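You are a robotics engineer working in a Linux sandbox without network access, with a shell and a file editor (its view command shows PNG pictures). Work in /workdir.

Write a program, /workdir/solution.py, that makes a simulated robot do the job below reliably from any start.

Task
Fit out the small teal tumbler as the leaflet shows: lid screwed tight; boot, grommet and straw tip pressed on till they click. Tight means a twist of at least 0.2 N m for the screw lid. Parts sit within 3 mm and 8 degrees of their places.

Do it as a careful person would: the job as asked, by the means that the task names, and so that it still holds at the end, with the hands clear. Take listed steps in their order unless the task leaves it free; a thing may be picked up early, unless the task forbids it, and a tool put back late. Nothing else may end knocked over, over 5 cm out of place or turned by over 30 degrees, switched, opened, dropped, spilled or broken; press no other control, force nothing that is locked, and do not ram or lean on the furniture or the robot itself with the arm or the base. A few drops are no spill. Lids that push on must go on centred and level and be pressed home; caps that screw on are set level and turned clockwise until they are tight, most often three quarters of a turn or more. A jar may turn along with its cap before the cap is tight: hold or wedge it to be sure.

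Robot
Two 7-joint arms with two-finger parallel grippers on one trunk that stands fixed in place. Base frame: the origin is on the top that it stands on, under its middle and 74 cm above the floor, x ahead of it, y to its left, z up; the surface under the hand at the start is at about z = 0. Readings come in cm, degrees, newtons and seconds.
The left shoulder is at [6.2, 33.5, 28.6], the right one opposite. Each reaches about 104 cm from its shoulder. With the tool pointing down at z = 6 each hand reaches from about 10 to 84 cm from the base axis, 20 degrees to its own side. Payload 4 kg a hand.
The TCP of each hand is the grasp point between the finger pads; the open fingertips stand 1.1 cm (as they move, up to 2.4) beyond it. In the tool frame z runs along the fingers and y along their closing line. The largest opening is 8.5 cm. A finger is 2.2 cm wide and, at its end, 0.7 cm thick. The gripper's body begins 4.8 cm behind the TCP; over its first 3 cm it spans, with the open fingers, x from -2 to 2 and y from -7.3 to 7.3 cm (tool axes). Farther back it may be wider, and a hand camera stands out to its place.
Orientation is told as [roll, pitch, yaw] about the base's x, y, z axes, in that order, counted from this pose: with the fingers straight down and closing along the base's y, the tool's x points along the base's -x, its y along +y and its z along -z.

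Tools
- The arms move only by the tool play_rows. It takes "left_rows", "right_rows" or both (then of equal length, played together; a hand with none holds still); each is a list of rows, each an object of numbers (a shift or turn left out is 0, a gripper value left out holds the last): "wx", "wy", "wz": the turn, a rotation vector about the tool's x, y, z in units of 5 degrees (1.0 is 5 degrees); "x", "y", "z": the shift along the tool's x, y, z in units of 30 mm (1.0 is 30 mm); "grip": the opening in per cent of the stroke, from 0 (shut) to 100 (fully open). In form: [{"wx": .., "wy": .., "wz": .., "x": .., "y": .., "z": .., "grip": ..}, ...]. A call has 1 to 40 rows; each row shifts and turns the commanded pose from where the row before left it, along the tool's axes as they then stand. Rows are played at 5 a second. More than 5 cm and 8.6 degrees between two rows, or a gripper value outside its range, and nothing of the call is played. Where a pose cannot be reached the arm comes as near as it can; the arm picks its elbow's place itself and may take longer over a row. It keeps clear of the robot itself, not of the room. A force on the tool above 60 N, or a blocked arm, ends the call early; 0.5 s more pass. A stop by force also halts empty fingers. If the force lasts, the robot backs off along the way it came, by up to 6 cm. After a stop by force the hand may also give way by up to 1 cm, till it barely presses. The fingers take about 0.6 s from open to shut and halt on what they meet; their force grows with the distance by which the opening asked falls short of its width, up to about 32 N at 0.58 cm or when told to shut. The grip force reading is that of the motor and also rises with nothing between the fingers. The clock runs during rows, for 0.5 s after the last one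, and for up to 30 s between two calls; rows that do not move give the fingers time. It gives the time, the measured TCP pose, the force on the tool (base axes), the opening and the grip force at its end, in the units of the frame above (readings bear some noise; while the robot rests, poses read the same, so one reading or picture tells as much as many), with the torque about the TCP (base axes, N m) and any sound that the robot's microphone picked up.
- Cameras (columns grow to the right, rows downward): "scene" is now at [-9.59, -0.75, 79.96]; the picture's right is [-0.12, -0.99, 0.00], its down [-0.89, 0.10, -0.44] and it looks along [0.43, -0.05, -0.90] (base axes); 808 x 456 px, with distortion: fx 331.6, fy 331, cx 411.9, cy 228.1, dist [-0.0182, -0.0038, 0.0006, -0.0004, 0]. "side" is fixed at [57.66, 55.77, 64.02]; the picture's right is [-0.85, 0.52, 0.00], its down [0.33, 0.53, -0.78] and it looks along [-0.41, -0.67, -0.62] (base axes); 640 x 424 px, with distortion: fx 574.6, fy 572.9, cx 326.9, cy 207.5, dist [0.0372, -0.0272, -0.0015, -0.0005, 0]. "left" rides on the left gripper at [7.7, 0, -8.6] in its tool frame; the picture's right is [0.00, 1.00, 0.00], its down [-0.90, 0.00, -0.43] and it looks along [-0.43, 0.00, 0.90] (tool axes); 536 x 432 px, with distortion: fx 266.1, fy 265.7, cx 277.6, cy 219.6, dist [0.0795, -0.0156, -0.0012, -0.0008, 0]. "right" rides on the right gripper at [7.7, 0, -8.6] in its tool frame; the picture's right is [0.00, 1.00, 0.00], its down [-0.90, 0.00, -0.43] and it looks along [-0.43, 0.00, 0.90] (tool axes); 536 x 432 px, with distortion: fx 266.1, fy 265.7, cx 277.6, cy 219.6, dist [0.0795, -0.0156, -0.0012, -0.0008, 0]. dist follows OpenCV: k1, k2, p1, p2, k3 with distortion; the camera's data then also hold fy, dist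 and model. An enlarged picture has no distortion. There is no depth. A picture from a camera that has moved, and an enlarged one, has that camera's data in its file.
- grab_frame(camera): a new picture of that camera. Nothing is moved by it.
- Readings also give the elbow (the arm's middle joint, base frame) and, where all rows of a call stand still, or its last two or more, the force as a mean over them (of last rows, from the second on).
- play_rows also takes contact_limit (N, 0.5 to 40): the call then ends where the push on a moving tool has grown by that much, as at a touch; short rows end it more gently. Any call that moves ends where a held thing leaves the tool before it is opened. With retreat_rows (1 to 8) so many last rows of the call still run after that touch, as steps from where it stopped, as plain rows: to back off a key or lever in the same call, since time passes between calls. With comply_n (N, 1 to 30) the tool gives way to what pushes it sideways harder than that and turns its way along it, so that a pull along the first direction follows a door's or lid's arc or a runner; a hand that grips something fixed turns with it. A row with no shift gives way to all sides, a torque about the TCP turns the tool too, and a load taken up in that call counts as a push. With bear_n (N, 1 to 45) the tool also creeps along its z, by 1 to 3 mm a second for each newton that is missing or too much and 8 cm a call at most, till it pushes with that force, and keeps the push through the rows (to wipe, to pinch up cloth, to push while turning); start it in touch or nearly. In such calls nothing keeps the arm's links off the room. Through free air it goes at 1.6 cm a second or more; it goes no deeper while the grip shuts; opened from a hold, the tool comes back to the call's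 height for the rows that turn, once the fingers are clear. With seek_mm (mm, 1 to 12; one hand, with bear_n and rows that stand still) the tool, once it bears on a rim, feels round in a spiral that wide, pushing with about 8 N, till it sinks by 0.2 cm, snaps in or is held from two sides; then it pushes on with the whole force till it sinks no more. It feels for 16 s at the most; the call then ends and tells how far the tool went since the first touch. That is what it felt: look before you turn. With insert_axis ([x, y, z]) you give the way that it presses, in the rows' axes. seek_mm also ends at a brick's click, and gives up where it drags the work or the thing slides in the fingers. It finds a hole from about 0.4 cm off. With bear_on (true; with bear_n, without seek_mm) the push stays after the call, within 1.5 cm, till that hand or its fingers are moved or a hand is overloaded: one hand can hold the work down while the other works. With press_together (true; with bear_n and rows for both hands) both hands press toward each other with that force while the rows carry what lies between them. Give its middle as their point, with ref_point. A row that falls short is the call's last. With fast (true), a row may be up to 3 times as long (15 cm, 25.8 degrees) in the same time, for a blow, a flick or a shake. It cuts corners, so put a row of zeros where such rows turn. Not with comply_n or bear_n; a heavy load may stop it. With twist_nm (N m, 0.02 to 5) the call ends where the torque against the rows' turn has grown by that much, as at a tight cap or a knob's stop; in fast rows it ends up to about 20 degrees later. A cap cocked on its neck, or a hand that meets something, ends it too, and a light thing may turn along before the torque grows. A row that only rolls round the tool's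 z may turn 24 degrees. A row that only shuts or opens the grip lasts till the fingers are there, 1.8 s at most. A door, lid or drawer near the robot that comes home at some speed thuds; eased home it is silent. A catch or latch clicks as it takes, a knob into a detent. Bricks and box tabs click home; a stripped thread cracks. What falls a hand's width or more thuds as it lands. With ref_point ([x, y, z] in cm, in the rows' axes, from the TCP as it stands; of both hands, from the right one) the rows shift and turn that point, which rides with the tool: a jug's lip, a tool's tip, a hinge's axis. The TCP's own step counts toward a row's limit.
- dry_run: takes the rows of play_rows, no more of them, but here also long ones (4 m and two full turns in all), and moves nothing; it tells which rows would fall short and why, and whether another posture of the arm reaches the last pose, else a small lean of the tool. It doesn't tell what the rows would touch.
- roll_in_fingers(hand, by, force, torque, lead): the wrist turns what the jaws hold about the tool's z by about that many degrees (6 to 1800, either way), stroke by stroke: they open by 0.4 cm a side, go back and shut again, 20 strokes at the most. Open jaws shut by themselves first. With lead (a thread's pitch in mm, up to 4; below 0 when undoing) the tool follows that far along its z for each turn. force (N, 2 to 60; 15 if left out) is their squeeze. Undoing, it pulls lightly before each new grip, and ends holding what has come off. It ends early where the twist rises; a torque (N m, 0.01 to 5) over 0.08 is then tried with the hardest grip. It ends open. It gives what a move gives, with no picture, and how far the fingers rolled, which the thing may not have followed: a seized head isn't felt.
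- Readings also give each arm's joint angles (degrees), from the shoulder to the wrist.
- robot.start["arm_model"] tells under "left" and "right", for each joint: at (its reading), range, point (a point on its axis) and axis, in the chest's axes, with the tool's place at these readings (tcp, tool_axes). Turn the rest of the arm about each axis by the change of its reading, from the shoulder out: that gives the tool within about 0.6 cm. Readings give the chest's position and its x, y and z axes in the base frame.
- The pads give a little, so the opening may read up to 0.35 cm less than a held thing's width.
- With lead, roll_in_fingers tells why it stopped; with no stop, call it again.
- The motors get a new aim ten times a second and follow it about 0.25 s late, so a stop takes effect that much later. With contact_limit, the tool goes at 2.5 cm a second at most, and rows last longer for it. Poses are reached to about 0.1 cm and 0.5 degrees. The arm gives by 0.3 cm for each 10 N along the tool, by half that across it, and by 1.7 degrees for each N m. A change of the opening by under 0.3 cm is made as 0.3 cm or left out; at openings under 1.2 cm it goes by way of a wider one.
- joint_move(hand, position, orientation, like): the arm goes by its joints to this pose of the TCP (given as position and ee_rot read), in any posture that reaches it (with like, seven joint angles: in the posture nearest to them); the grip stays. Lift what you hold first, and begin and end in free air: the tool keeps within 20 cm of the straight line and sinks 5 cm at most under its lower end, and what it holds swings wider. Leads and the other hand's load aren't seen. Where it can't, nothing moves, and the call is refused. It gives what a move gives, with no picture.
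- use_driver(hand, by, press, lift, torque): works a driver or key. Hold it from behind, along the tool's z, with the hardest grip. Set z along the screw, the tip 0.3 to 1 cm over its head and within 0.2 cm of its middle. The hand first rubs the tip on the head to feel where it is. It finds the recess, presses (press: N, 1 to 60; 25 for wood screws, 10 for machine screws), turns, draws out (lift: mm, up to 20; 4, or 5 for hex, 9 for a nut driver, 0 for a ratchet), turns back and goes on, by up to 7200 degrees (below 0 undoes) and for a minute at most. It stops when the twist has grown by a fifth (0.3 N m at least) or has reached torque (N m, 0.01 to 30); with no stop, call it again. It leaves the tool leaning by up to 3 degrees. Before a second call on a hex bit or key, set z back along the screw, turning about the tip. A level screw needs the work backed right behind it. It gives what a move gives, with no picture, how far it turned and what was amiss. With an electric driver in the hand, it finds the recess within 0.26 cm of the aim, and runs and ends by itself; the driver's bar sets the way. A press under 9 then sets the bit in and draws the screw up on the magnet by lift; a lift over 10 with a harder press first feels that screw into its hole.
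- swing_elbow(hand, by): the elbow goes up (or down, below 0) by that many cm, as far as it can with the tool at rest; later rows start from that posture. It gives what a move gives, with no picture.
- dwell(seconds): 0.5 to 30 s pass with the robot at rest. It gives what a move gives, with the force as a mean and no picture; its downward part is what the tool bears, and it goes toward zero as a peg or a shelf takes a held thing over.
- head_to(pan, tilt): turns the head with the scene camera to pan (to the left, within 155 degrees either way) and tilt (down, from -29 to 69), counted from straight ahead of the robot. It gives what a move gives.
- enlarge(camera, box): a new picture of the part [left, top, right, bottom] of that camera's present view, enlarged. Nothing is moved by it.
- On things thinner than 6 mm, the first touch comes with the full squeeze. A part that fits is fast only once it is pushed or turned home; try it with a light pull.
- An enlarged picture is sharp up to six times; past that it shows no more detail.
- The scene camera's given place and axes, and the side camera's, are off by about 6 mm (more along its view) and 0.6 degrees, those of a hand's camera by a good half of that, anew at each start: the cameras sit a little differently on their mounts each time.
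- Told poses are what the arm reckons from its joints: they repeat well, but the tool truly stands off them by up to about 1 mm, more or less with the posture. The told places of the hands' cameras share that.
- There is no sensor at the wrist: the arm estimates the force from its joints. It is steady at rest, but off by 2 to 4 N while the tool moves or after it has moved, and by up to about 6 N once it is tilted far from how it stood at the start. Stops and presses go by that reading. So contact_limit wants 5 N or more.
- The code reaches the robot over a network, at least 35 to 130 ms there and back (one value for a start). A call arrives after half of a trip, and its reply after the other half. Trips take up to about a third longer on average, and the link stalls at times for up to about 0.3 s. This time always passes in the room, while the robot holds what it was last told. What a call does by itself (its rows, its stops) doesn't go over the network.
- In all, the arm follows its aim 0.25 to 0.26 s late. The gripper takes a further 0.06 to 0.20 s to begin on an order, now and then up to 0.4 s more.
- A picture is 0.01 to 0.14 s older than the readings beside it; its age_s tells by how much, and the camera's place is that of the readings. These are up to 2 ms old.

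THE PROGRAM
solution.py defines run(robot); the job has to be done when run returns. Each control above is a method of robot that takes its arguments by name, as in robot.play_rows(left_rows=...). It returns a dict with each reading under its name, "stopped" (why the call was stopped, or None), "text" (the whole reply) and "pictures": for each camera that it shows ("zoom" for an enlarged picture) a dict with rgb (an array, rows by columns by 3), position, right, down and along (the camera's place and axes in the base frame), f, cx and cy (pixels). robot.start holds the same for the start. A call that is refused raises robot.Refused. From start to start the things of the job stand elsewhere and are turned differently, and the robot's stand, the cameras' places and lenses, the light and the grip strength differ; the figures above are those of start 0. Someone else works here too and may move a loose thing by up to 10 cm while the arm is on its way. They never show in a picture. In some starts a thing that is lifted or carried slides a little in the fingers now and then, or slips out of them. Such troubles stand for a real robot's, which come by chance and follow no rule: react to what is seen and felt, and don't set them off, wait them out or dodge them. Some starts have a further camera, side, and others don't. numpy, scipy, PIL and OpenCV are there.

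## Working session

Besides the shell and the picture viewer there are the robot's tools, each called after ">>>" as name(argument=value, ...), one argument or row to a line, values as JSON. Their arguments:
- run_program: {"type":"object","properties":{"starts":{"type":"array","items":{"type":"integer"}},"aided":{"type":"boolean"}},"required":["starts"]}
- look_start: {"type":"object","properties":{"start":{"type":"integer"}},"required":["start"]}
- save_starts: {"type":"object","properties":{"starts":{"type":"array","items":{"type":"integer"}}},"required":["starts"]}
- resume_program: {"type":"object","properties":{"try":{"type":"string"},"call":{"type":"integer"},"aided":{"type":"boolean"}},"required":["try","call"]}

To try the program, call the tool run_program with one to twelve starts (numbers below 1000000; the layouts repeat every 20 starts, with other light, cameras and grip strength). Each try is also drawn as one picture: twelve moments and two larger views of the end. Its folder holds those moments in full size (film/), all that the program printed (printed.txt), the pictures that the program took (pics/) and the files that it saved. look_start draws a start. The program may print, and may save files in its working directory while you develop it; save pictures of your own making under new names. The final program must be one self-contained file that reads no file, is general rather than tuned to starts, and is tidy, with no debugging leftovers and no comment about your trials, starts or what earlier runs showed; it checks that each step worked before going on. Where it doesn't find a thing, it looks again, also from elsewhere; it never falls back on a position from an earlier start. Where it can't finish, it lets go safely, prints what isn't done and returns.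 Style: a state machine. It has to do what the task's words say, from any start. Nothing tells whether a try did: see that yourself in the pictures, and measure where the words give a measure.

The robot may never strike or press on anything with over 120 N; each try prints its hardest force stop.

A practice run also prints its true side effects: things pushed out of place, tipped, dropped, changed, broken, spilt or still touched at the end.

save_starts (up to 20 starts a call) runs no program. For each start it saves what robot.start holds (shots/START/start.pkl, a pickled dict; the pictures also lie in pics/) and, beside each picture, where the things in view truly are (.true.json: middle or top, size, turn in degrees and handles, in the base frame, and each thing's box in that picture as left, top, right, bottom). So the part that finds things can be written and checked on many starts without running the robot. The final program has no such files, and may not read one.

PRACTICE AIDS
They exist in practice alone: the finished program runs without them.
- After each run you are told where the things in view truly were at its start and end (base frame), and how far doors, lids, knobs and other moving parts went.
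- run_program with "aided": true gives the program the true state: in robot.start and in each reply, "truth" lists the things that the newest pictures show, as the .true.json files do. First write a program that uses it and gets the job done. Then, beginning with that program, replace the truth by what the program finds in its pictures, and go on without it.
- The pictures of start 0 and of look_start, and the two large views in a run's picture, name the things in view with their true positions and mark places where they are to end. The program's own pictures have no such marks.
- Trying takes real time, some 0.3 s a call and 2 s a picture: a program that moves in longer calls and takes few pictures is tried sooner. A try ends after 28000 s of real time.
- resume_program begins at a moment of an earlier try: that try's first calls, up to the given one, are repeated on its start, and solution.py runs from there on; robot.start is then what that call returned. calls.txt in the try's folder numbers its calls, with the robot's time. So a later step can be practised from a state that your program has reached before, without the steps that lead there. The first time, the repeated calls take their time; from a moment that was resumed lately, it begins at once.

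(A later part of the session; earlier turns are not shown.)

```bash
cd /workdir; wc -l src/*.py; cat src/70_job.py
```

```text
    19 src/00_head.py
    90 src/10_geometry.py
   107 src/20_kinematics.py
   184 src/30_shapes.py
   219 src/40_vision.py
   179 src/42_things.py
    93 src/44_find.py
   222 src/46_room.py
   318 src/50_arm.py
   251 src/60_plans.py
   561 src/70_job.py
  2243 total
# --------------------------------------------------------------------------- the job

State = enum.Enum('State', 'PREPARE SURVEY SEARCH NEXT INSPECT PICK HAND_OVER LINE_UP INSERT PRESS '
                           'STRAIGHTEN RUN_DOWN TIGHTEN CHECK LAY_DOWN RECOVER FINISH GIVE_UP END')
HEAD_PANS = (0, 0, 12, -12)
PATIENCE = 12               # troubles with one part before the job is given up
LID_START = 0.45            # how far above its place the lid sits on the thread's start
PECKS = [(0, 0), (.14, 0), (-.14, 0), (0, .14), (0, -.14)]      # tried in turn where a part catches
TWISTS = (0.3, 0.45)        # N m, with a margin over the 0.2 that the lid needs


class Job:
    """The state machine. Each state is a method that returns the next state."""

    def __init__(self, robot):
        self.link, self.room = Link(robot), Room()
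        self.arms = [Arm(self.link, side, self.room) for side in SIDES]
        self.arms[0].other, self.arms[1].other = self.arms[::-1]
        self.state = State.PREPARE
        self.part = self.room.parts[0]      # the part in work ...
        self.arm = self.arms[0]             # ... and the arm that works on it
        self.place = np.eye(4)              # where the lined-up part is to go
        self.entry = 0.                     # how far above that it enters, and ...
        self.mouth = np.zeros(2)            # ... how far aside
        self.pinches = 0
        self.unsure = False                 # has one look shown a fault that a second has to confirm?
        self.clicks = 0                     # clicks heard before this part came near its place
        self.tight = False
        self.troubles = 0
        self.doubts = []

    def run(self):
        while self.state is not State.END:
            for arm in self.arms:
                arm.whim = min(self.troubles, 4.)
            ending = self.state in (State.GIVE_UP, State.FINISH)
            try:
                self.state = getattr(self, self.state.name.lower())()
            except Trouble as trouble:
                self.complain(trouble)
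                self.state = State.END if ending else State.RECOVER
            if self.troubles > PATIENCE and not ending:
                self.state = State.GIVE_UP
        left = [part.name for part in self.room.parts if not part.fitted]
        print('Not done: ' + ', '.join(left) if left else 'The tumbler is fitted out.')

    def complain(self, trouble):
        print(f'{self.part.name}: {trouble}')
        self.troubles += 1

    # ---- getting to know the table

    def prepare(self):
        for arm in self.arms:
            arm.rest()
        for arm in self.arms:
            arm.calibrate()
        return State.SURVEY

    def survey(self):
        """Finds what is missing with the scene camera."""
        room = self.room
        for arm in self.arms:
            arm.rest()
        self.link.call('head_to', pan=HEAD_PANS[self.troubles % len(HEAD_PANS)], tilt=64)
        scene = Camera(self.link, 'scene')
        whole = scene.look(scene.first_place, [(10, 55, 0), (10, -55, 0), (80, 0, 32)], 6.)
        if any(thing.pose is None for thing in room.fixtures):
            room.find_fixtures(whole)
        room.register(whole)
        scene.error = inv(scene.first_place) @ whole.camera
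        views = [scene.look(scene.first_place, around(np.array([29., y, 2.]), np.array([19, 30, 0])), 6.)
                 for y in (21, -21)]
        boot = room.named['boot']
        if room.fitted() and not room.find_cup(views):
            if room.stack() != [boot]:
                raise Trouble('the tumbler is not seen standing')
            boot.fitted = False
        if room.stack() == [boot]:
            boot.fitted = self.boot_is_ready(slack=1.5)
        taken = room.stack() + [arm.part for arm in self.arms]
        room.survey(views, [part for part in room.parts if part not in taken])
        return State.NEXT

    def search(self):
        """Looks for the part from above, all over the table, with the hand cameras."""
        for x, y in ((24, 0), (24, 22), (24, -22), (42, 0), (42, 24), (42, -24), (28, 42), (28, -42), (14, 12), (14, -12)):
            arm = self.look_down(np.array([x, y, 0.]), (17., 22., 28.))
            view = arm.look(around(np.array([x, y, 0.]), 13.))
            fit = self.room.look_for(self.part, [view], self.part.rests)
            if fit and fit.merit > 0.45:
                self.room.note(self.part, fit.pose)
                return State.INSPECT
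        self.room.mistakes.clear()
        raise Trouble('it is nowhere to be seen')

    def look_down(self, point, heights, part=None):
        arm, joints, tool = plan_look(self.room, self.arms, point, heights, part)
        arm.other.rest()
        arm.travel(joints, tool)
        arm.grip(STROKE)
        return arm

    def next(self):
        left = [part for part in self.room.parts if not part.fitted]
        if not left:
            return State.FINISH
        if left[0] is not self.part:
            self.part, self.troubles, self.pinches, self.doubts = left[0], 0, 0, []
        laden = [arm for arm in self.arms if arm.part]
        if laden:
            self.arm = laden[0]
            return State.LINE_UP if self.arm.part is self.part else State.LAY_DOWN
        if self.room.placed:
            return State.CHECK
        return State.SEARCH if self.part.pose is None else State.INSPECT

    def inspect(self):
        """Measures from above how the part lies."""
        room, part = self.room, self.part
        middle = part.middle()
        self.arm = arm = self.look_down(np.r_[middle[:2], part.heights(part.pose).max()], (7.5, 11., 16.), part)
        wide = arm.look(around(middle, part.radius + 7))
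        room.review(wide, middle, [part])
        for reach in (2. + part.radius / 2, 13.):
            fit = room.look_for(part, [wide], part.rests, (middle, reach), count=8)
            if fit and fit.merit > 0.3 and part.radius < 2.5:
                spot = part.middle(fit.pose)
                fit = room.look_for(part, [arm.look(around(spot, 3.), 6.)], part.rests, (spot, 2.), count=10)
            if fit and fit.merit > 0.42:
                break
        else:
            room.mistakes.append((part, middle))
            part.pose = None
            raise Trouble('it is not where it was seen')
        room.note(part, room.settled(part, fit))
        if part.name == 'boot' and self.boot_is_ready():
            part.pose, part.fitted = upright(part.pose, 0.), True
            return State.NEXT
        return State.PICK

    def boot_is_ready(self, slack=0.5):
        """Does the boot stand on the table, with room to work all round?"""
        boot = self.room.named['boot']
        x, y, z = spot = boot.pose[:3, 3]
        if between(boot.pose[:3, 2], UP) > 5 or abs(z) > 0.5:
            return False
        here, best = self.room.crowding(np.array([spot, socket(self.room, boot)[0][:3, 3]]), 3., [boot])
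        return 15 < x < 42 and abs(y) < 31 and here < best + slack

    # ---- taking a part

    def pick(self):
        room, part = self.room, self.part
        way = plan_pick(room, self.arms, part, self.doubts)
        if way is None:
            raise Trouble('no hand can take it')
        self.doubts.append(way)
        self.arm = arm = way.arm
        arm.other.rest()
        arm.grip(way.grasp.opening)
        arm.travel(way.joints, way.start)
        view = arm.look(around(carry(way.pose, part.hull), 1.))
        fit = refit(part, way.pose, [view], at_rest(way.pose, .3), room.screens([part]), 2000, 0.3)
        if fit.merit < 0.4:
            raise Trouble('it has moved')
        tool = fit.pose @ way.grip
        part.pose = fit.pose
        arm.move(tool @ shift(z=-norm(way.start[:3, 3] - tool[:3, 3])))
        arm.move(tool, step=0.5, contact_limit=7)
        arm.take(part, way.grasp, inv(arm.pose) @ fit.pose)
        lift = (self.entry + 3) * UP if room.placed else self.way_out(arm)
        part.pose = room.placed = None
        arm.move(shift(*lift) @ arm.aim, step=0.5, contact_limit=15)
        if not arm.holds():
            raise Trouble('it slipped out of the fingers')
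        return State.LINE_UP if way.fits else State.HAND_OVER

    def way_out(self, arm):
        """The lift that keeps the part and the hand farthest from their neighbours."""
        lifts = np.concatenate([[4 * UP], spin(np.tile([1.5, 4.], (8, 1)), np.arange(8) * np.pi / 4)])
        if arm.part.in_holder():
            return lifts[0]
        steps = shift(*np.moveaxis(lifts[:, None] * np.array([.3, .6, 1.])[:, None], -1, 0))
        gaps = gap_to_solids(place_balls(steps @ arm.pose, arm.tool_balls()), self.room.solids([arm.part]))
        return lifts[np.argmax(np.minimum(gaps, 1.).mean(1) + 0.1 * (lifts[:, 0] ** 2 + lifts[:, 1] ** 2 == 0))]

    def hand_over(self):
        """The other hand takes the part by its top."""
        giver, taker, part = self.arm, self.arm.other, self.part
        giver.see_hold(giver.look(giver.load_points()))
        plan = plan_meeting(self.room, giver, 5.)
        if plan is None:
            return State.LAY_DOWN
        giver.travel(plan.joints[giver], plan.poses[giver])
        taker.grip(plan.way.grasp.opening)
        taker.travel(plan.joints[taker], plan.poses[taker])
        if not giver.holds():
            raise Trouble('it slipped out of the fingers')
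        giver.see_hold(taker.look(giver.load_points()), (.25, .25, .25))
        pose = giver.pose @ giver.hold @ plan.way.flip
        taker.move(pose @ plan.way.grip @ shift(z=-3))
        taker.move(pose @ plan.way.grip, step=0.5, contact_limit=8)
        taker.take(part, plan.way.grasp, inv(taker.pose) @ pose)
        self.arm = taker
        giver.let_go()
        giver.back_off(6)
        return State.LINE_UP

    # ---- putting it on

    def line_up(self):
        """Brings the part over its place, and corrects for what the camera shows."""
        room, arm, part = self.room, self.arm, self.part
        arm.other.rest()
        self.place, self.entry = socket(room, part)
        hover, joints, cost = plan_place(room, arm, part, arm.grasp, arm.hold, self.place, self.entry)
        if not np.isfinite(cost) or between(arm.hold[:3, 2], -UP) > 40:
            return State.HAND_OVER
        self.place = self.place @ turn('z', azimuth((hover @ arm.hold)[:3, 0]))
        self.clicks = self.link.clicks
        arm.travel(joints, hover)
        self.mouth = np.zeros(2)
        for gap in (HOVER, 1.2):
            arm.move(self.tool_over(self.entry + gap))
            if not arm.holds():
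                raise Trouble('it slipped out of the fingers')
            mouth = around(self.place[:3, 3] + (self.entry - 0.5) * UP, 3.8)
            whole = gap == HOVER or part.top < 5
            view = arm.look(np.r_[mouth, arm.load_points()] if whole else mouth, 5.)
            arm.see_hold(view, whole=whole)
            if room.fitted():
                self.see_place(view, arm.load(), 0.6 if gap == HOVER else 0.15)
        return State.INSERT

    def tool_over(self, height):
        """The tool's pose that holds the part level at that height over its place."""
        hold = self.arm.hold
        aside = self.mouth * np.clip(height - self.entry + 2, 0, 1)
        return shift(*aside, height) @ self.place @ inv(levelled(hold, hold[:3, 3], 1.5))

    def see_cup(self, view, screens, slack):
        """Corrects the tumbler's place by a hand camera's view of its round parts."""
        room = self.room
        round_parts = [part for part in room.fitted()[:6] if part.period is None]
        cup = room.cup(round_parts)
        axes = shift(*cup.pose[:2, 3], min(cup.heights(cup.pose).max(), 14.))
        screens = screens + figures(part for part in room.fitted() if part not in round_parts)
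        fit = Fit(cup.bodies, cup.pose, [view], axes, (slack, slack, .01, .03, .03, 0.), screens).search().polish()
        if fit.score < 0.45:
            raise Trouble('the tumbler is not where it was')
        room.move_cup(shift(*fit.step[:2]))
        self.place[:2, 3] = room.named['boot'].pose[:2, 3]

    def see_lean(self, view, parts, screens):
        """Measures how the straw, with the tip if that is among the parts, leans in the grommet."""
        axes = shift(*self.room.named['grommet'].middle())
        fit = Fit(figures(parts), np.eye(4), [view], axes,
                  (.02, .02, .01, 3., 3., 0.), screens + self.room.screens(parts)).search().polish()
        for part in parts if fit.score > 0.5 else ():
            part.pose = fit.pose @ part.pose

    def see_place(self, view, screens, slack):
        self.see_cup(view, screens, slack)
        straw = self.room.named['straw']
        if straw.fitted:
            self.see_lean(view, [straw], screens)
            self.mouth = carry(straw.pose, straw.top * UP[None])[0, :2] - self.place[:2, 3]

    def height(self):
        """How far the held part is above its place."""
        return (self.arm.pose @ self.arm.hold)[2, 3] - self.place[2, 3]

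    def clicked(self):
        return self.link.clicks > self.clicks

    def insert(self):
        """Lowers the part till it bears, and presses a push fit home."""
        arm, part = self.arm, self.part
        first_touch = LID_START if part.name == 'lid' else 0.5 if part.click is not None else 0.
        for offset in PECKS:
            peck = shift(*arm.aim[:2, :2] @ offset)
            aside = peck @ arm.poise(peck @ self.tool_over(self.entry + 0.4 + part.slant / 20), arm.hold[:3, 3])
            if part.slant:
                self.hook_over(aside)
            for height, step in ((self.entry - 1., 0.2), (first_touch + 0.7, 0.5), (-0.5, 0.2)):
                if not 0 <= height < 0.6 and height < self.height() and arm.feel(aside @ self.tool_over(height), step):
                    break
            if not arm.holds():
                raise Trouble('it slipped out of the fingers')
            if self.height() < first_touch + 0.35 and part.click is not None:
                self.push(arm, 24.)
            if self.clicked() or self.height() < (first_touch + 0.35 if part.click is None else 0.3):
                break
        else:
            raise Trouble('it does not go in')
        part.pose = shift(*self.mouth * (part.name == 'tip'), first_touch * (not self.clicked())) @ self.place
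        self.room.placed = part if part.name != 'boot' else None
        arm.let_go()
        arm.glide(shift(z=max(4., self.entry + 2) if part.top < 10 else 4.) @ arm.aim, step=1.)
        self.troubles += not self.room.placed
        return State.CHECK if self.room.placed else State.INSPECT

    def hook_over(self, aside):
        """Brings a ring down over the neck with one side low, so that it cannot catch on the rim."""
        for height, ahead in ((0.8, 0.25), (0.05, 0.25), (0., -0.12), (-0.55, -0.12)):
            tool = aside @ self.tool_over(self.entry + height)
            ring = frame((tool @ self.arm.hold)[:3, 3], UP, tool[:3, 0])
            if self.arm.feel(ring @ shift(ahead) @ turn('y', self.part.slant) @ inv(ring) @ tool, 0.25):
                return

    def push(self, arm, most):
        """Presses down in small steps till the click comes."""
        for _ in range(14):
            if self.clicked() or arm.reading('force')[2] > most:
                break
            arm.glide(shift(z=-0.12) @ arm.aim)

    def press(self):
        """Presses a push fit home with the fingertips on its top."""
        arm, part = self.arm, self.part
        opening = max(0., 2 * part.click - PAD_THICKNESS)
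        tools = shift(*part.pose[:3, 3]) @ shift(z=part.top + fingertip(opening)) @ turn('z', SPINS) @ HANG
        runs = shift(z=[2., -1.]) @ tools[:, None]
        index, joints, _ = best_way(arm, runs, 0 * SPINS, self.room.solids(self.room.fitted() + [part]), 1 / 50)
        if index is None:
            raise Trouble('no hand can press it')
        arm.grip(opening)
        arm.travel(joints, runs[index, 0])
        arm.glide(runs[index, 1], step=0.2, contact_limit=6)
        self.push(arm, 36.)
        arm.move(runs[index, 0])
        if not self.clicked():
            raise Trouble('it does not click')
        part.pose = shift(*part.pose[:2, 3], self.place[2, 3])
        return State.CHECK

    def check(self):
        """Looks whether the part sits as it should."""
        room, part = self.room, self.part
        top = max(part.heights(part.pose).max(), self.place[2, 3] + self.entry)
        self.arm = arm = self.look_down(np.r_[part.pose[:2, 3], top], (5., 8., 12.), part)
        view = arm.look(around(np.r_[part.pose[:2, 3], top - 2], 7. if part.name == 'handle' else 4.5))
        self.see_cup(view, part.figure(), 0.4)
        stem = {'straw': [part], 'tip': [room.named['straw'], part]}.get(part.name)
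        if stem:
            self.see_lean(view, stem, [])
        close, loose = (refit(part, part.pose, [view], slack, room.screens([part]), 2000, 0.25)
                        for slack in ((.03, .03, .3, .5, .5, 10.), (.4, .4, .4, 8., 8., 10.)))
        fit = loose if loose.merit > close.merit + 0.1 else close
        if part.name in ('straw', 'daisy'):
            self.see_handle()
        if not (self.clicked() and part.click is not None):
            seen = fit.merit > 0.35
            fault = self.fault(fit.pose) if seen else 'it is not seen in its place'
            self.unsure = bool(fault) and not self.unsure
            if fault:
                self.complain(fault)
            if self.unsure:
                return State.CHECK
            if not seen:
                part.pose = room.placed = None
                return State.SURVEY
            part.pose = fit.pose
            if fault:
                return State.PICK
        if part.click is not None and not self.clicked():
            return State.PRESS
        if part.name == 'lid' and not self.tight:
            return State.RUN_DOWN if part.pose[2, 3] > self.place[2, 3] + 0.2 else State.TIGHTEN
        part.pose = shift(z=self.place[2, 3] - part.pose[2, 3]) @ part.pose
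        if not stem:
            part.pose = upright(shift(*self.place[:3, 3] - part.pose[:3, 3]) @ part.pose, self.place[2, 3])
        elif self.pinches < 3 and between(stem[0].pose[:3, 2], UP) > (2.2 if self.pinches or part is stem[0] else 0):
            return State.STRAIGHTEN
        part.fitted, room.placed = True, None
        return State.NEXT

    def fault(self, pose):
        """What is wrong, if anything, with the part sitting on the tumbler in that pose."""
        part, offset = self.part, pose[:3, 3] - self.place[:3, 3]
        home = self.tight if part.name == 'lid' else part.click is None
        if between(pose[:3, 2], UP) > 7.5:
            return 'it sits askew'
        if offset[2] > (0.28 if home else 0.8):
            return 'it sits too high'
        if norm(offset[:2]) > {'straw': 2., 'tip': 0.7}.get(part.name, 0.28):
            return 'it sits off centre'
        if part.name == 'daisy' and abs(wrap(azimuth((inv(self.room.named['handle'].pose) @ pose)[:3, 0]), 60)) > 5:
            return 'no petal points along the handle'
        return None

    def straighten(self):
        """Stands the straw upright by two pinches, crosswise and centred on the tumbler's axis."""
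        room, arm, part = self.room, self.arm, self.part
        self.pinches += 1
        height = (17.9 if part.name == 'tip' else 15.6) + fingertip(1.)
        tools = shift(*self.place[:2, 3], height) @ turn('z', SPINS) @ HANG
        runs = tools[:, None] @ np.array([shift(z=-5.), np.eye(4), turn('z', 90)])
        index, joints, _ = best_way(arm, runs, 0 * SPINS, room.solids(room.fitted() + [part]), 1 / 50)
        if index is None:
            raise Trouble('no hand can stand the straw upright')
        arm.grip(4.)
        arm.travel(joints, runs[index, 0])
        seen = []
        for tool in runs[index, 1:]:
            arm.move(shift(z=0.6) @ tool, step=1.)
            self.see_cup(arm.look(around(room.named['grommet'].middle(), 4.)), part.figure(), 0.15)
            seen.append(complex(*self.place[:2, 3]))
        axis = (seen[1] + 1j * seen[0]) / (1 + 1j)      # the camera's error has turned with the hand
        for tool in runs[index, :0:-1]:
            tool[:2, 3] = axis.real, axis.imag
            arm.poise(tool, 1.5 * UP)
            arm.grip(0)
            arm.grip(4.)
        arm.back_off(5)
        for piece in (room.named['straw'], part):
            piece.pose = shift(*self.place[:2, 3], self.place[2, 3] + piece.seat - part.seat)
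        return State.CHECK

    # ---- the lid

    def run_down(self):
        """Screws the lid down; the tumbler turns along at the end."""
        for _ in range(2):
            self.turn_lid(STROKE_ANGLE)
        self.see_handle()
        return State.TIGHTEN

    def turn_lid(self, sweep):
        """Turns the lid clockwise in one stroke of the wrist, bearing on it."""
        lid = self.part
        way = plan_turn(self.room, self.arms, sweep)
        if way is None:
            raise Trouble('no hand can turn it')
        arm, joints, start = way
        self.arm = arm
        arm.other.rest()
        arm.grip(lid.grasps[0].opening)
        arm.travel(joints, start)
        self.onto_lid(arm)
        arm.take(lid, lid.grasps[0], inv(arm.pose) @ lid.pose)
        arm.play([{'wz': 2.}] * int(sweep / 10), bear_n=8)
        arm.aim = arm.pose
        lid.pose = shift(z=max(-LID_START / 2, self.place[2, 3] - lid.pose[2, 3])) @ lid.pose
        arm.let_go()
        arm.back_off(3.5)

    def onto_lid(self, arm):
        """Looks at the lid from just above it and comes down round it."""
        lid = self.part
        fit = refit(lid, lid.pose, [arm.look(around(lid.middle(), 4.))], (.4, .4, .05, .5, .5, 0.), tries=2000)
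        if fit.merit < 0.35:
            raise Trouble('the tumbler is not where it was')
        self.room.move_cup(shift(*fit.step[:2]))
        goal = arm.aim @ shift(z=3.5)
        goal[:2, 3] = lid.pose[:2, 3]
        arm.move(goal @ shift(z=-2.5))
        arm.move(goal, step=0.5, contact_limit=7)

    def see_handle(self):
        """Finds where the handle points, as it may have turned."""
        room, handle = self.room, self.room.named['handle']
        top = max(part.heights(part.pose).max() for part in room.stack())
        for _ in range(3):
            arm = self.look_down(np.r_[handle.pose[:2, 3], top], (5., 8., 12.), handle)
            view = arm.look(around(handle.pose[:3, 3] - 2 * UP, 7.5))
            pose = aim_bow(handle, handle.pose, view, room.screens([handle]))
            if pose is not None:
                handle.pose = upright(pose, handle.pose[2, 3])
                return
            handle.pose = handle.pose @ turn('z', 120)
        raise Trouble('the handle is not in sight')

    def tighten(self):
        """One hand steadies the tumbler while the other twists the lid tight."""
        room, lid, sweep = self.room, self.part, 48.
        plan = plan_tightening(room, self.arms, sweep)
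        if plan is None:
            self.complain('the handle is in the way of a steadying hand')
            self.turn_lid(70.)
            self.see_handle()
            return State.TIGHTEN
        holder, turner = plan.holder, plan.holder.other
        turner.rest()
        holder.grip(7.8)
        holder.travel(plan.clasp_joints, plan.clasp[0])
        turner.grip(lid.grasps[0].opening)
        turner.travel(plan.twist_joints, plan.twist[0])
        before = lid.pose[:3, 3]
        self.onto_lid(turner)
        clasp = shift(*lid.pose[:3, 3] - before) @ plan.clasp
        holder.move(clasp[0])
        holder.move(clasp[-1], step=0.5, contact_limit=8)
        if abs(holder.grip(0) - 5.7) > 0.5:
            raise Trouble('the steadying hand missed the tumbler')
        start = turner.aim
        for _ in range(12):
            turner.take(lid, lid.grasps[0], inv(turner.pose) @ lid.pose)
            self.tight = bool(turner.play([{'wz': 0.4}] * int(sweep / 2 - 6), twist_nm=TWISTS[0])['stopped'])
            if self.tight:
                turner.play([{'wz': 0.4}] * 6, twist_nm=TWISTS[1])
            turner.aim = turner.pose
            turner.let_go()
            if self.tight:
                break
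            turner.move(start)
        holder.grip(7.8)
        holder.back_off(7)
        turner.back_off(4)
        turner.rest()
        holder.rest()
        if not self.tight:
            raise Trouble('it does not get tight')
        lid.pose = shift(*lid.pose[:2, 3], self.place[2, 3])
        return State.CHECK

    # ---- when something has gone wrong

    def lay_down(self):
        """Puts the held part down at a free place."""
        arm, part = self.arm, self.arm.part
        self.troubles += 1
        arm.other.rest()
        joints, (above, down) = plan_lay(self.room, arm)
        arm.travel(joints, above)
        arm.feel(down, 0.25)
        part.pose = arm.pose @ arm.hold
        arm.let_go()
        arm.back_off(5)
        return State.NEXT

    def recover(self):
        """Frees the hands, so that the table can be looked at afresh."""
        room = self.room
        for arm in self.arms:
            arm.aim = arm.pose
            if arm.part and not arm.holds() and not room.placed:
                over_cup = room.fitted() and norm((arm.pose @ arm.hold - self.place)[:2, 3]) < 2
                arm.part.pose, room.placed = (self.place.copy(), arm.part) if over_cup else (None, None)
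            if room.placed or not (arm.part and arm.holds()):
                arm.part = None
                arm.grip(max(arm.opening + 1.8, 3.))
        for arm in sorted(self.arms, key=lambda arm: arm.part is not None):
            arm.retreat()
        return State.SURVEY if all(arm.camera for arm in self.arms) else State.PREPARE

    def finish(self):
        for arm in self.arms:
            arm.rest()
        return State.END

    def give_up(self):
        self.recover()
        for self.arm in (arm for arm in self.arms if arm.part):
            self.lay_down()
        return State.FINISH


def run(robot):
    Job(robot).run()
```

```bash
cd /workdir; cat src/46_room.py; cat src/44_find.py
```

```text
# --------------------------------------------------------------------------- what is where

ROUGH = (.5, .5, .3, 8., 8., 8.)        # slack of a fit after a search, and ...
LEVEL = (.4, .4, .3, .4, .4, 8.)        # ... of one whose thing lies level


class Room:
    """All that the robot knows of the table."""

    def __init__(self):
        self.parts = make_parts()
        self.named = {part.name: part for part in self.parts}
        self.boards, self.post, self.leaflet = make_fixtures()
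        self.fixtures = self.boards + [self.post, self.leaflet]
        self.holders = {}               # pegs and rails, by the part that was seen on them
        self.mistakes = []              # (part, place) where a closer look showed nothing
        self.placed = None              # a part on the tumbler that is not yet found to sit right

    def known(self, but=()):
        return [thing for thing in self.fixtures + self.parts if thing.pose is not None and thing not in but]

    def fitted(self):
        return [part for part in self.parts if part.fitted]

    def stack(self):
        return [part for part in self.parts if part.fitted or part is self.placed]

    def solids(self, but=()):
        bounds = [Solid(shift(0, 72, 50), (100, 10, 50)), Solid(shift(76, 0, 50), (10, 100, 50))]
        holders = [solid for part, solid in self.holders.items() if part not in but]
        return bounds + holders + [solid for thing in self.known(but) for solid in thing.solids()]

    def screens(self, but=()):
        return figures(thing for thing in self.known(but) if thing is not self.leaflet)

    @staticmethod
    def trunk(side=None):
        """The robot's own stand, head post and shoulders, without the shoulder on that side."""
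        return ([Solid(shift(-1, 0, 6), (9, 3, 6)), rod(5, 0, 6),
                 rod(2.5, 0, 72).moved(shift(z=11) @ turn('y', -11))]
                + [rod(6, 0, 35, 6, 33 * sign) for name, sign in SIDES.items() if name != side])

    def off_boards(self, points):
        """How far the points lie outside the boards, seen from above; below 0 over one."""
        flat = [Solid(board.pose, (*board.shell[0].half[:2], 999)) for board in self.boards]
        return np.min([solid.distance(points) for solid in flat], 0)

    def on_table(self, points):
        """Which points lie within the arms' range and not under the leaflet."""
        sheet = (points - self.leaflet.pose[:3, 3]) @ self.leaflet.pose[:3, :3]
        hidden = (sheet[:, 0] > 1 + 0.6 * points[:, 2]) & (np.abs(sheet[:, 1]) < 23)
        return (points[:, 0] > 6) & (points[:, 0] < 58) & (np.abs(points[:, 1]) < 52) & ~hidden

    # ---- the furniture

    def find_fixtures(self, view):
        """Looks for the boards, the post and the leaflet in a view of the whole table."""
        def in_range(points, pose):
            return (points[:, 0] > 8) & (points[:, 0] < 80) & (np.abs(points[:, 1]) < 52)

        def clear_of_boards(points, pose):
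            taken = [board.pose[:2, 3] for board in self.boards if board.pose is not None]
            return in_range(points, pose) & np.all([norm(points[:, :2] - at, axis=1) > 16 for at in taken], 0)

        for least in (0.3, 0.4):
            for thing in self.fixtures:
                thing.pose = None
            for board in self.boards:
                self._place(board, view, list(board.attitudes(board.rests, 8.)), clear_of_boards, least)
            self.register(view)
        self._place(self.leaflet, view, turn('z', np.arange(-36., 37., 6.)), in_range, 0.4)
        self._place(self.post, view, [shift(z=BOARD_TOP)], lambda points, pose: self.off_boards(points) < 0, 0.15)

    def _place(self, thing, view, poses, allowed, least):
        fits = find(thing, [view], poses, allowed, [(1., 1., .1, .3, .3, 5.)], count=3)
        if not fits or fits[0].merit < least:
            raise Trouble(f'the {thing.name} is not in sight')
        thing.pose = upright(fits[0].pose, poses[0][2, 3])

    def register(self, view):
        """Corrects the scene camera's place by the things whose places are known."""
        fit = Fit(self.screens(), np.eye(4), [view], view.camera, (.6, .6, 1.5, .4, .4, .4)).search().polish()
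        view.camera = inv(fit.pose) @ view.camera

    def review(self, view, centre, but):
        """Corrects the places of the things around a point by a hand camera's view."""
        for thing in self.known(but + self.stack()):
            if min(solid.distance(centre) for solid in thing.solids()) < 12:
                fit = refit(thing, thing.pose, [view], (.9, .9, .02, .1, .1, 1.5), self.screens([thing]))
                if fit.score > 0.55 and fit.shown > 0.2:
                    change = fit.pose @ inv(thing.pose)
                    thing.pose = fit.pose
                    if thing in self.holders:
                        self.holders[thing] = self.holders[thing].moved(change)

    def crowding(self, points, radius, but):
        """How unfit places on the table are for a thing that needs that much room; 0 is good."""
        gaps = [solid.distance(points + height * UP) - wanted for solid in self.solids(but) + self.trunk()
                for height, wanted in ((1.5, radius), (8., radius + 4))]
        gaps += [norm(points - part.middle(), axis=-1) - radius - 8 for part in self.known(but + self.fixtures)
                 if part.heights(part.pose).min() < 0.6]
        return np.maximum(0, -np.min(gaps, 0))

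    def free_spot(self, radius, but, near=(26., 0.)):
        """The place on the table, near the given one, with most room for a thing."""
        points = np.array([(x, y, 0.) for x in range(17, 42) for y in range(-30, 31)])
        return points[np.argmin(self.crowding(points, radius, but) + norm(points[:, :2] - near, axis=1) / 15)]

    # ---- the tumbler with what is on it

    def cup(self, parts):
        """The parts up to the grommet as one thing."""
        parts = parts[1:2] + parts[:1] + parts[2:6]
        pose = shift(*self.named['boot'].pose[:3, 3])
        cup = Thing('tumbler', parts[0].colour, moved(figures(parts), inv(pose)), [],
                    period=360 if self.named['handle'] in parts else None)
        cup.pose = pose
        return cup

    def move_cup(self, change):
        for part in self.stack():
            part.pose = change @ part.pose

    def find_cup(self, views):
        """Looks for the tumbler anywhere in the views. Tells whether it is there."""
        cup = self.cup(self.stack())
        fits = find(cup, views, self.resting(cup, cup.rests), lambda points, pose: self.may_lie(cup, points, pose),
                    [LEVEL], self.screens(self.parts), count=6)
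        if not fits or fits[0].merit < 0.3:
            return False
        level = BOARD_TOP * (self.off_boards(fits[0].pose[:3, 3]) < 0)
        self.move_cup(upright(fits[0].pose, level) @ inv(cup.pose))
        return True

    # ---- the loose parts

    def may_lie(self, thing, points, pose):
        """At which points the thing may be, at the height of that pose."""
        off = self.off_boards(points)
        return self.on_table(points) & (off < 1.5 if thing.heights(pose).min() > 0.1 else off > -1.5)

    def resting(self, part, rests):
        """The part's poses, at the origin, on the table, on a board and in its holder."""
        poses = [shift(z=part.stand) @ pose for pose in part.attitudes(lying(0))] if part.stand else []
        for pose in part.attitudes(rests):
            poses += [shift(z=level - part.heights(pose).min()) @ pose for level in (0, BOARD_TOP)]
        return poses

    def look_for(self, part, views, rests, near=None, count=4):
        """The best fit of a loose part, if any; near limits the search to (point, distance)."""
        def allowed(points, pose):
            free = self.may_lie(part, points, pose)
            if near:
                return free & (norm(points[:, :2] - near[0][:2], axis=1) < near[1])
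            for other in self.known(self.fixtures + [part]):
                if other.colour == part.colour:
                    free &= norm(points - other.middle(), axis=1) > min(part.radius, other.radius)
            for place in (place for mistaken, place in self.mistakes if mistaken is part):
                free &= norm(points[:, :2] - place[:2], axis=1) > 2
            return free

        screens = self.screens([part])
        fits = find(part, views, self.resting(part, rests), allowed, [LEVEL, ROUGH], screens, count)
        if fits and part.name == 'handle':
            pose = aim_bow(part, fits[0].pose, fits[0].views[0], screens)
            if pose is not None:
                return refit(part, pose, fits[0].views, (.1, .1, .1, 1., 1., 1.), screens)
        return fits[0] if fits else None

    def survey(self, views, parts):
        """Looks for these parts on the whole table: first as they usually lie, then any way up."""
        for part in parts:
            part.pose = None
        for count, least in ((1, 0.55), (None, 0.3)):
            fits = {part: self.look_for(part, views, part.rests[:count], count=3) for part in parts if part.pose is None}
            for part in sorted((p for p in fits if fits[p]), key=lambda p: -fits[p].merit):
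                middle = part.middle(fits[part].pose)
                if any(other.colour == part.colour and norm(other.middle() - middle) < 2.5 for other in self.known()):
                    fits[part] = self.look_for(part, views, part.rests[:count], count=3)
                if fits[part] and fits[part].merit > least:
                    self.note(part, self.settled(part, fits[part]))

    def settled(self, part, fit):
        """The pose, along the fit's line of sight, in which the part best rests on something."""
        middle = part.middle(fit.pose)
        pose, sight = levelled(fit.pose, middle, 6.), middle - fit.views[0].eye
        off, on_end = self.off_boards(middle), abs(pose[2, 2]) > 0.999
        levels = {BOARD_TOP: off < 1.5, 0.: off > -min(part.radius, 1.5)}
        if on_end and part.stand:
            levels = {**(levels if (0, 0) in part.rests else {}), part.stand: off < 0}
        choices = [(fit.merit - 0.08, fit.pose)]
        for level in (level for level, possible in levels.items() if possible):
            rise = level - part.heights(pose).min()
            rested = refit(part, shift(*sight * rise / sight[2]) @ pose, fit.views, at_rest(pose, .15), fit.screens, 500)
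            choices.append((rested.merit + 0.08 * (level == part.stand), rested.pose))
        return max(choices, key=lambda choice: choice[0])[1]

    def note(self, part, pose):
        """Keeps a loose part's pose, and the holder that it shows to be there."""
        part.pose = pose
        if part.in_holder() and BOARD_TOP < part.stand < 4:
            self.holders[part] = rod(min(part.radius, 2.), 0, part.stand + 0.8, *pose[:2, 3])


def levelled(pose, pivot, limit=4.):
    """The pose, set exactly on end or on its side if it nearly is."""
    error = wrap(between(pose[:3, 2], UP), 90.)
    correction = np.radians(error) * unit(np.cross(pose[:3, 2], UP)) * (abs(error) < limit)
    return nudge(np.r_[pivot, correction]) @ shift(*-pivot) @ pose


def at_rest(pose, play):
    """The slack of a fit whose thing rests at the pose's height."""
    tilt = 0.03 if abs(wrap(between(pose[:3, 2], UP), 90.)) < 0.5 else 2.
    return play, play, 0.01, tilt, tilt, 2.


def upright(pose, height):
    """The level pose at that height that is nearest to the given one."""
    return shift(*pose[:2, 3], height) @ turn('z', azimuth(pose[:3, 0]))


# --------------------------------------------------------------------------- finding

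def slide(view, thing, poses, allowed):
    """Slides the thing's outline, in each of the poses, over the view.

    allowed(points, pose) tells where its middle may be. Yields scores with the best poses."""
    likeness = view.likeness(thing.colour)
    size = thing.radius * view.scale(view.at_height(view.size / 2, BOARD_TOP))
    blur = np.clip(0.06 * size, 1.5, 7.)
    stride, border = int(blur + 0.5), int(1.6 * size) + 1
    layers = np.concatenate([np.maximum(0, 1 - view.edge_distance / (3 * blur)), likeness[None]], dtype=np.float32)
    layers = np.pad(layers, ((0, 0), (border, border), (border, border)))
    strides = np.array([1, layers.shape[2]])
    likely = (cv2.blur(likeness, (border, border)) > 0.02) & (view.edge_distance.min(0) < 0.8 * size)
    pixels = stride * np.argwhere(likely[::stride, ::stride])[:, ::-1]
    cells = (pixels // (0.15 * view.focal)) @ [1, 1000]
    sample = thing.skin[::len(thing.skin) // 60 + 1]

    def gather(anchors, offsets, layer):
        offsets = np.clip(np.round(offsets), -border, border).astype(int) + border
        return layers.ravel()[(anchors @ strides)[:, None] + offsets @ strides + layer * layers[0].size]

    for pose in poses:
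        centre = thing.middle(pose)
        spots = view.at_height(pixels, centre[2])
        free = allowed(spots, pose)
        for cell in np.unique(cells[free]):
            here = np.flatnonzero(free & (cells == cell))
            middle = spots[here].mean(0)
            placed = shift(*middle - centre) @ pose
            bodies, origin = moved(thing.bodies, placed), view.project(middle)
            _, outline, across, weight = view.outline(bodies, thing.radius / 5)
            some = slice(None, None, len(outline) // 50 + 1)
            edges = gather(pixels[here], outline[some] - origin, sector(across[some]))
            skin = carry(placed, sample)
            tint = gather(pixels[here], view.project(skin[in_sight(skin, view.eye, bodies)]) - origin, BINS)
            score = edges @ weight[some] / weight[some].sum() * (0.4 + 0.6 * tint.sum(1) / max(tint.shape[1], 1))
            yield score.max(), shift(*spots[here[np.argmax(score)]] - centre) @ pose


def colouring(view, thing, pose, screens):
    """The share of the thing's visible surface that has its colour."""
    skin = carry(pose, thing.skin)
    skin = skin[view.shows(skin, moved(thing.bodies, pose) + screens)]
    return view.lookup(view.likeness(thing.colour), view.project(skin)).sum() / max(len(skin), 1)


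def refit(thing, pose, views, slack, screens=(), tries=1000, enough=0.6):
    """Fits a thing near the pose, with slack in the base's axes.

    The fit's merit tells how well it matches; it is lower unless enough of the thing shows."""
    axes = shift(*thing.middle(pose))
    fit = Fit(thing.bodies, pose, views, axes, slack, screens).search(tries).polish()
    tint = np.mean([colouring(view, thing, fit.pose, fit.screens) for view in views])
    fit.merit = fit.score * (0.5 + 0.5 * tint) * min(1., fit.shown / enough)
    return fit


def find(thing, views, poses, allowed, slacks, screens=(), count=4):
    """The best few fits of a thing in the views, best first."""
    guesses = [(score, pose, view) for view in views for score, pose in slide(view, thing, poses, allowed)]
    kept = []
    for _, pose, view in sorted(guesses, key=lambda guess: -guess[0]):
        if len(kept) < count and not any(alike(thing, pose, other) for other, _ in kept):
            kept.append((pose, view))
    fits = [refit(thing, pose, [view], slack, screens) for pose, view in kept for slack in slacks]
    return sorted(fits, key=lambda fit: -fit.merit * fit.support ** 0.5)


def aim_bow(handle, pose, view, screens):
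    """The handle's pose, turned about its ring to where the view shows its bow; None if it shows none."""
    bow, screens = handle.bodies[1:], screens + moved(handle.bodies[:1], pose)
    skin, purple = np.concatenate([body.skin(0.3) for body in bow]), view.likeness('purple')

    def tint(turned):
        points = carry(turned, skin)
        points = points[view.shows(points, screens + moved(bow, turned))]
        return view.lookup(purple, view.project(points)).sum() / (len(points) + 15)

    poses = sorted(pose @ turn('z', np.arange(0., 360., 6.)), key=tint)[-14:]
    fits = [Fit(bow, turned, [view], pose, (.03, .03, .03, .5, .5, 3.), screens).search(200).polish()
            for turned in poses]
    best = max(fits, key=lambda fit: fit.score * tint(fit.pose) * min(fit.shown, 0.5))
    return best.pose if best.score * tint(best.pose) > 0.2 and best.shown > 0.2 else None


def alike(thing, a, b):
    apart = thing.middle(a) - thing.middle(b)
    close = norm(apart) < max(1.5, thing.radius / 2) and abs(apart[2]) < 1.2
    turned = thing.period and abs(wrap(azimuth((inv(a) @ b)[:3, 0]), thing.period)) > 35
    return close and between(a[:3, 2], b[:3, 2]) < 22 and not turned
```

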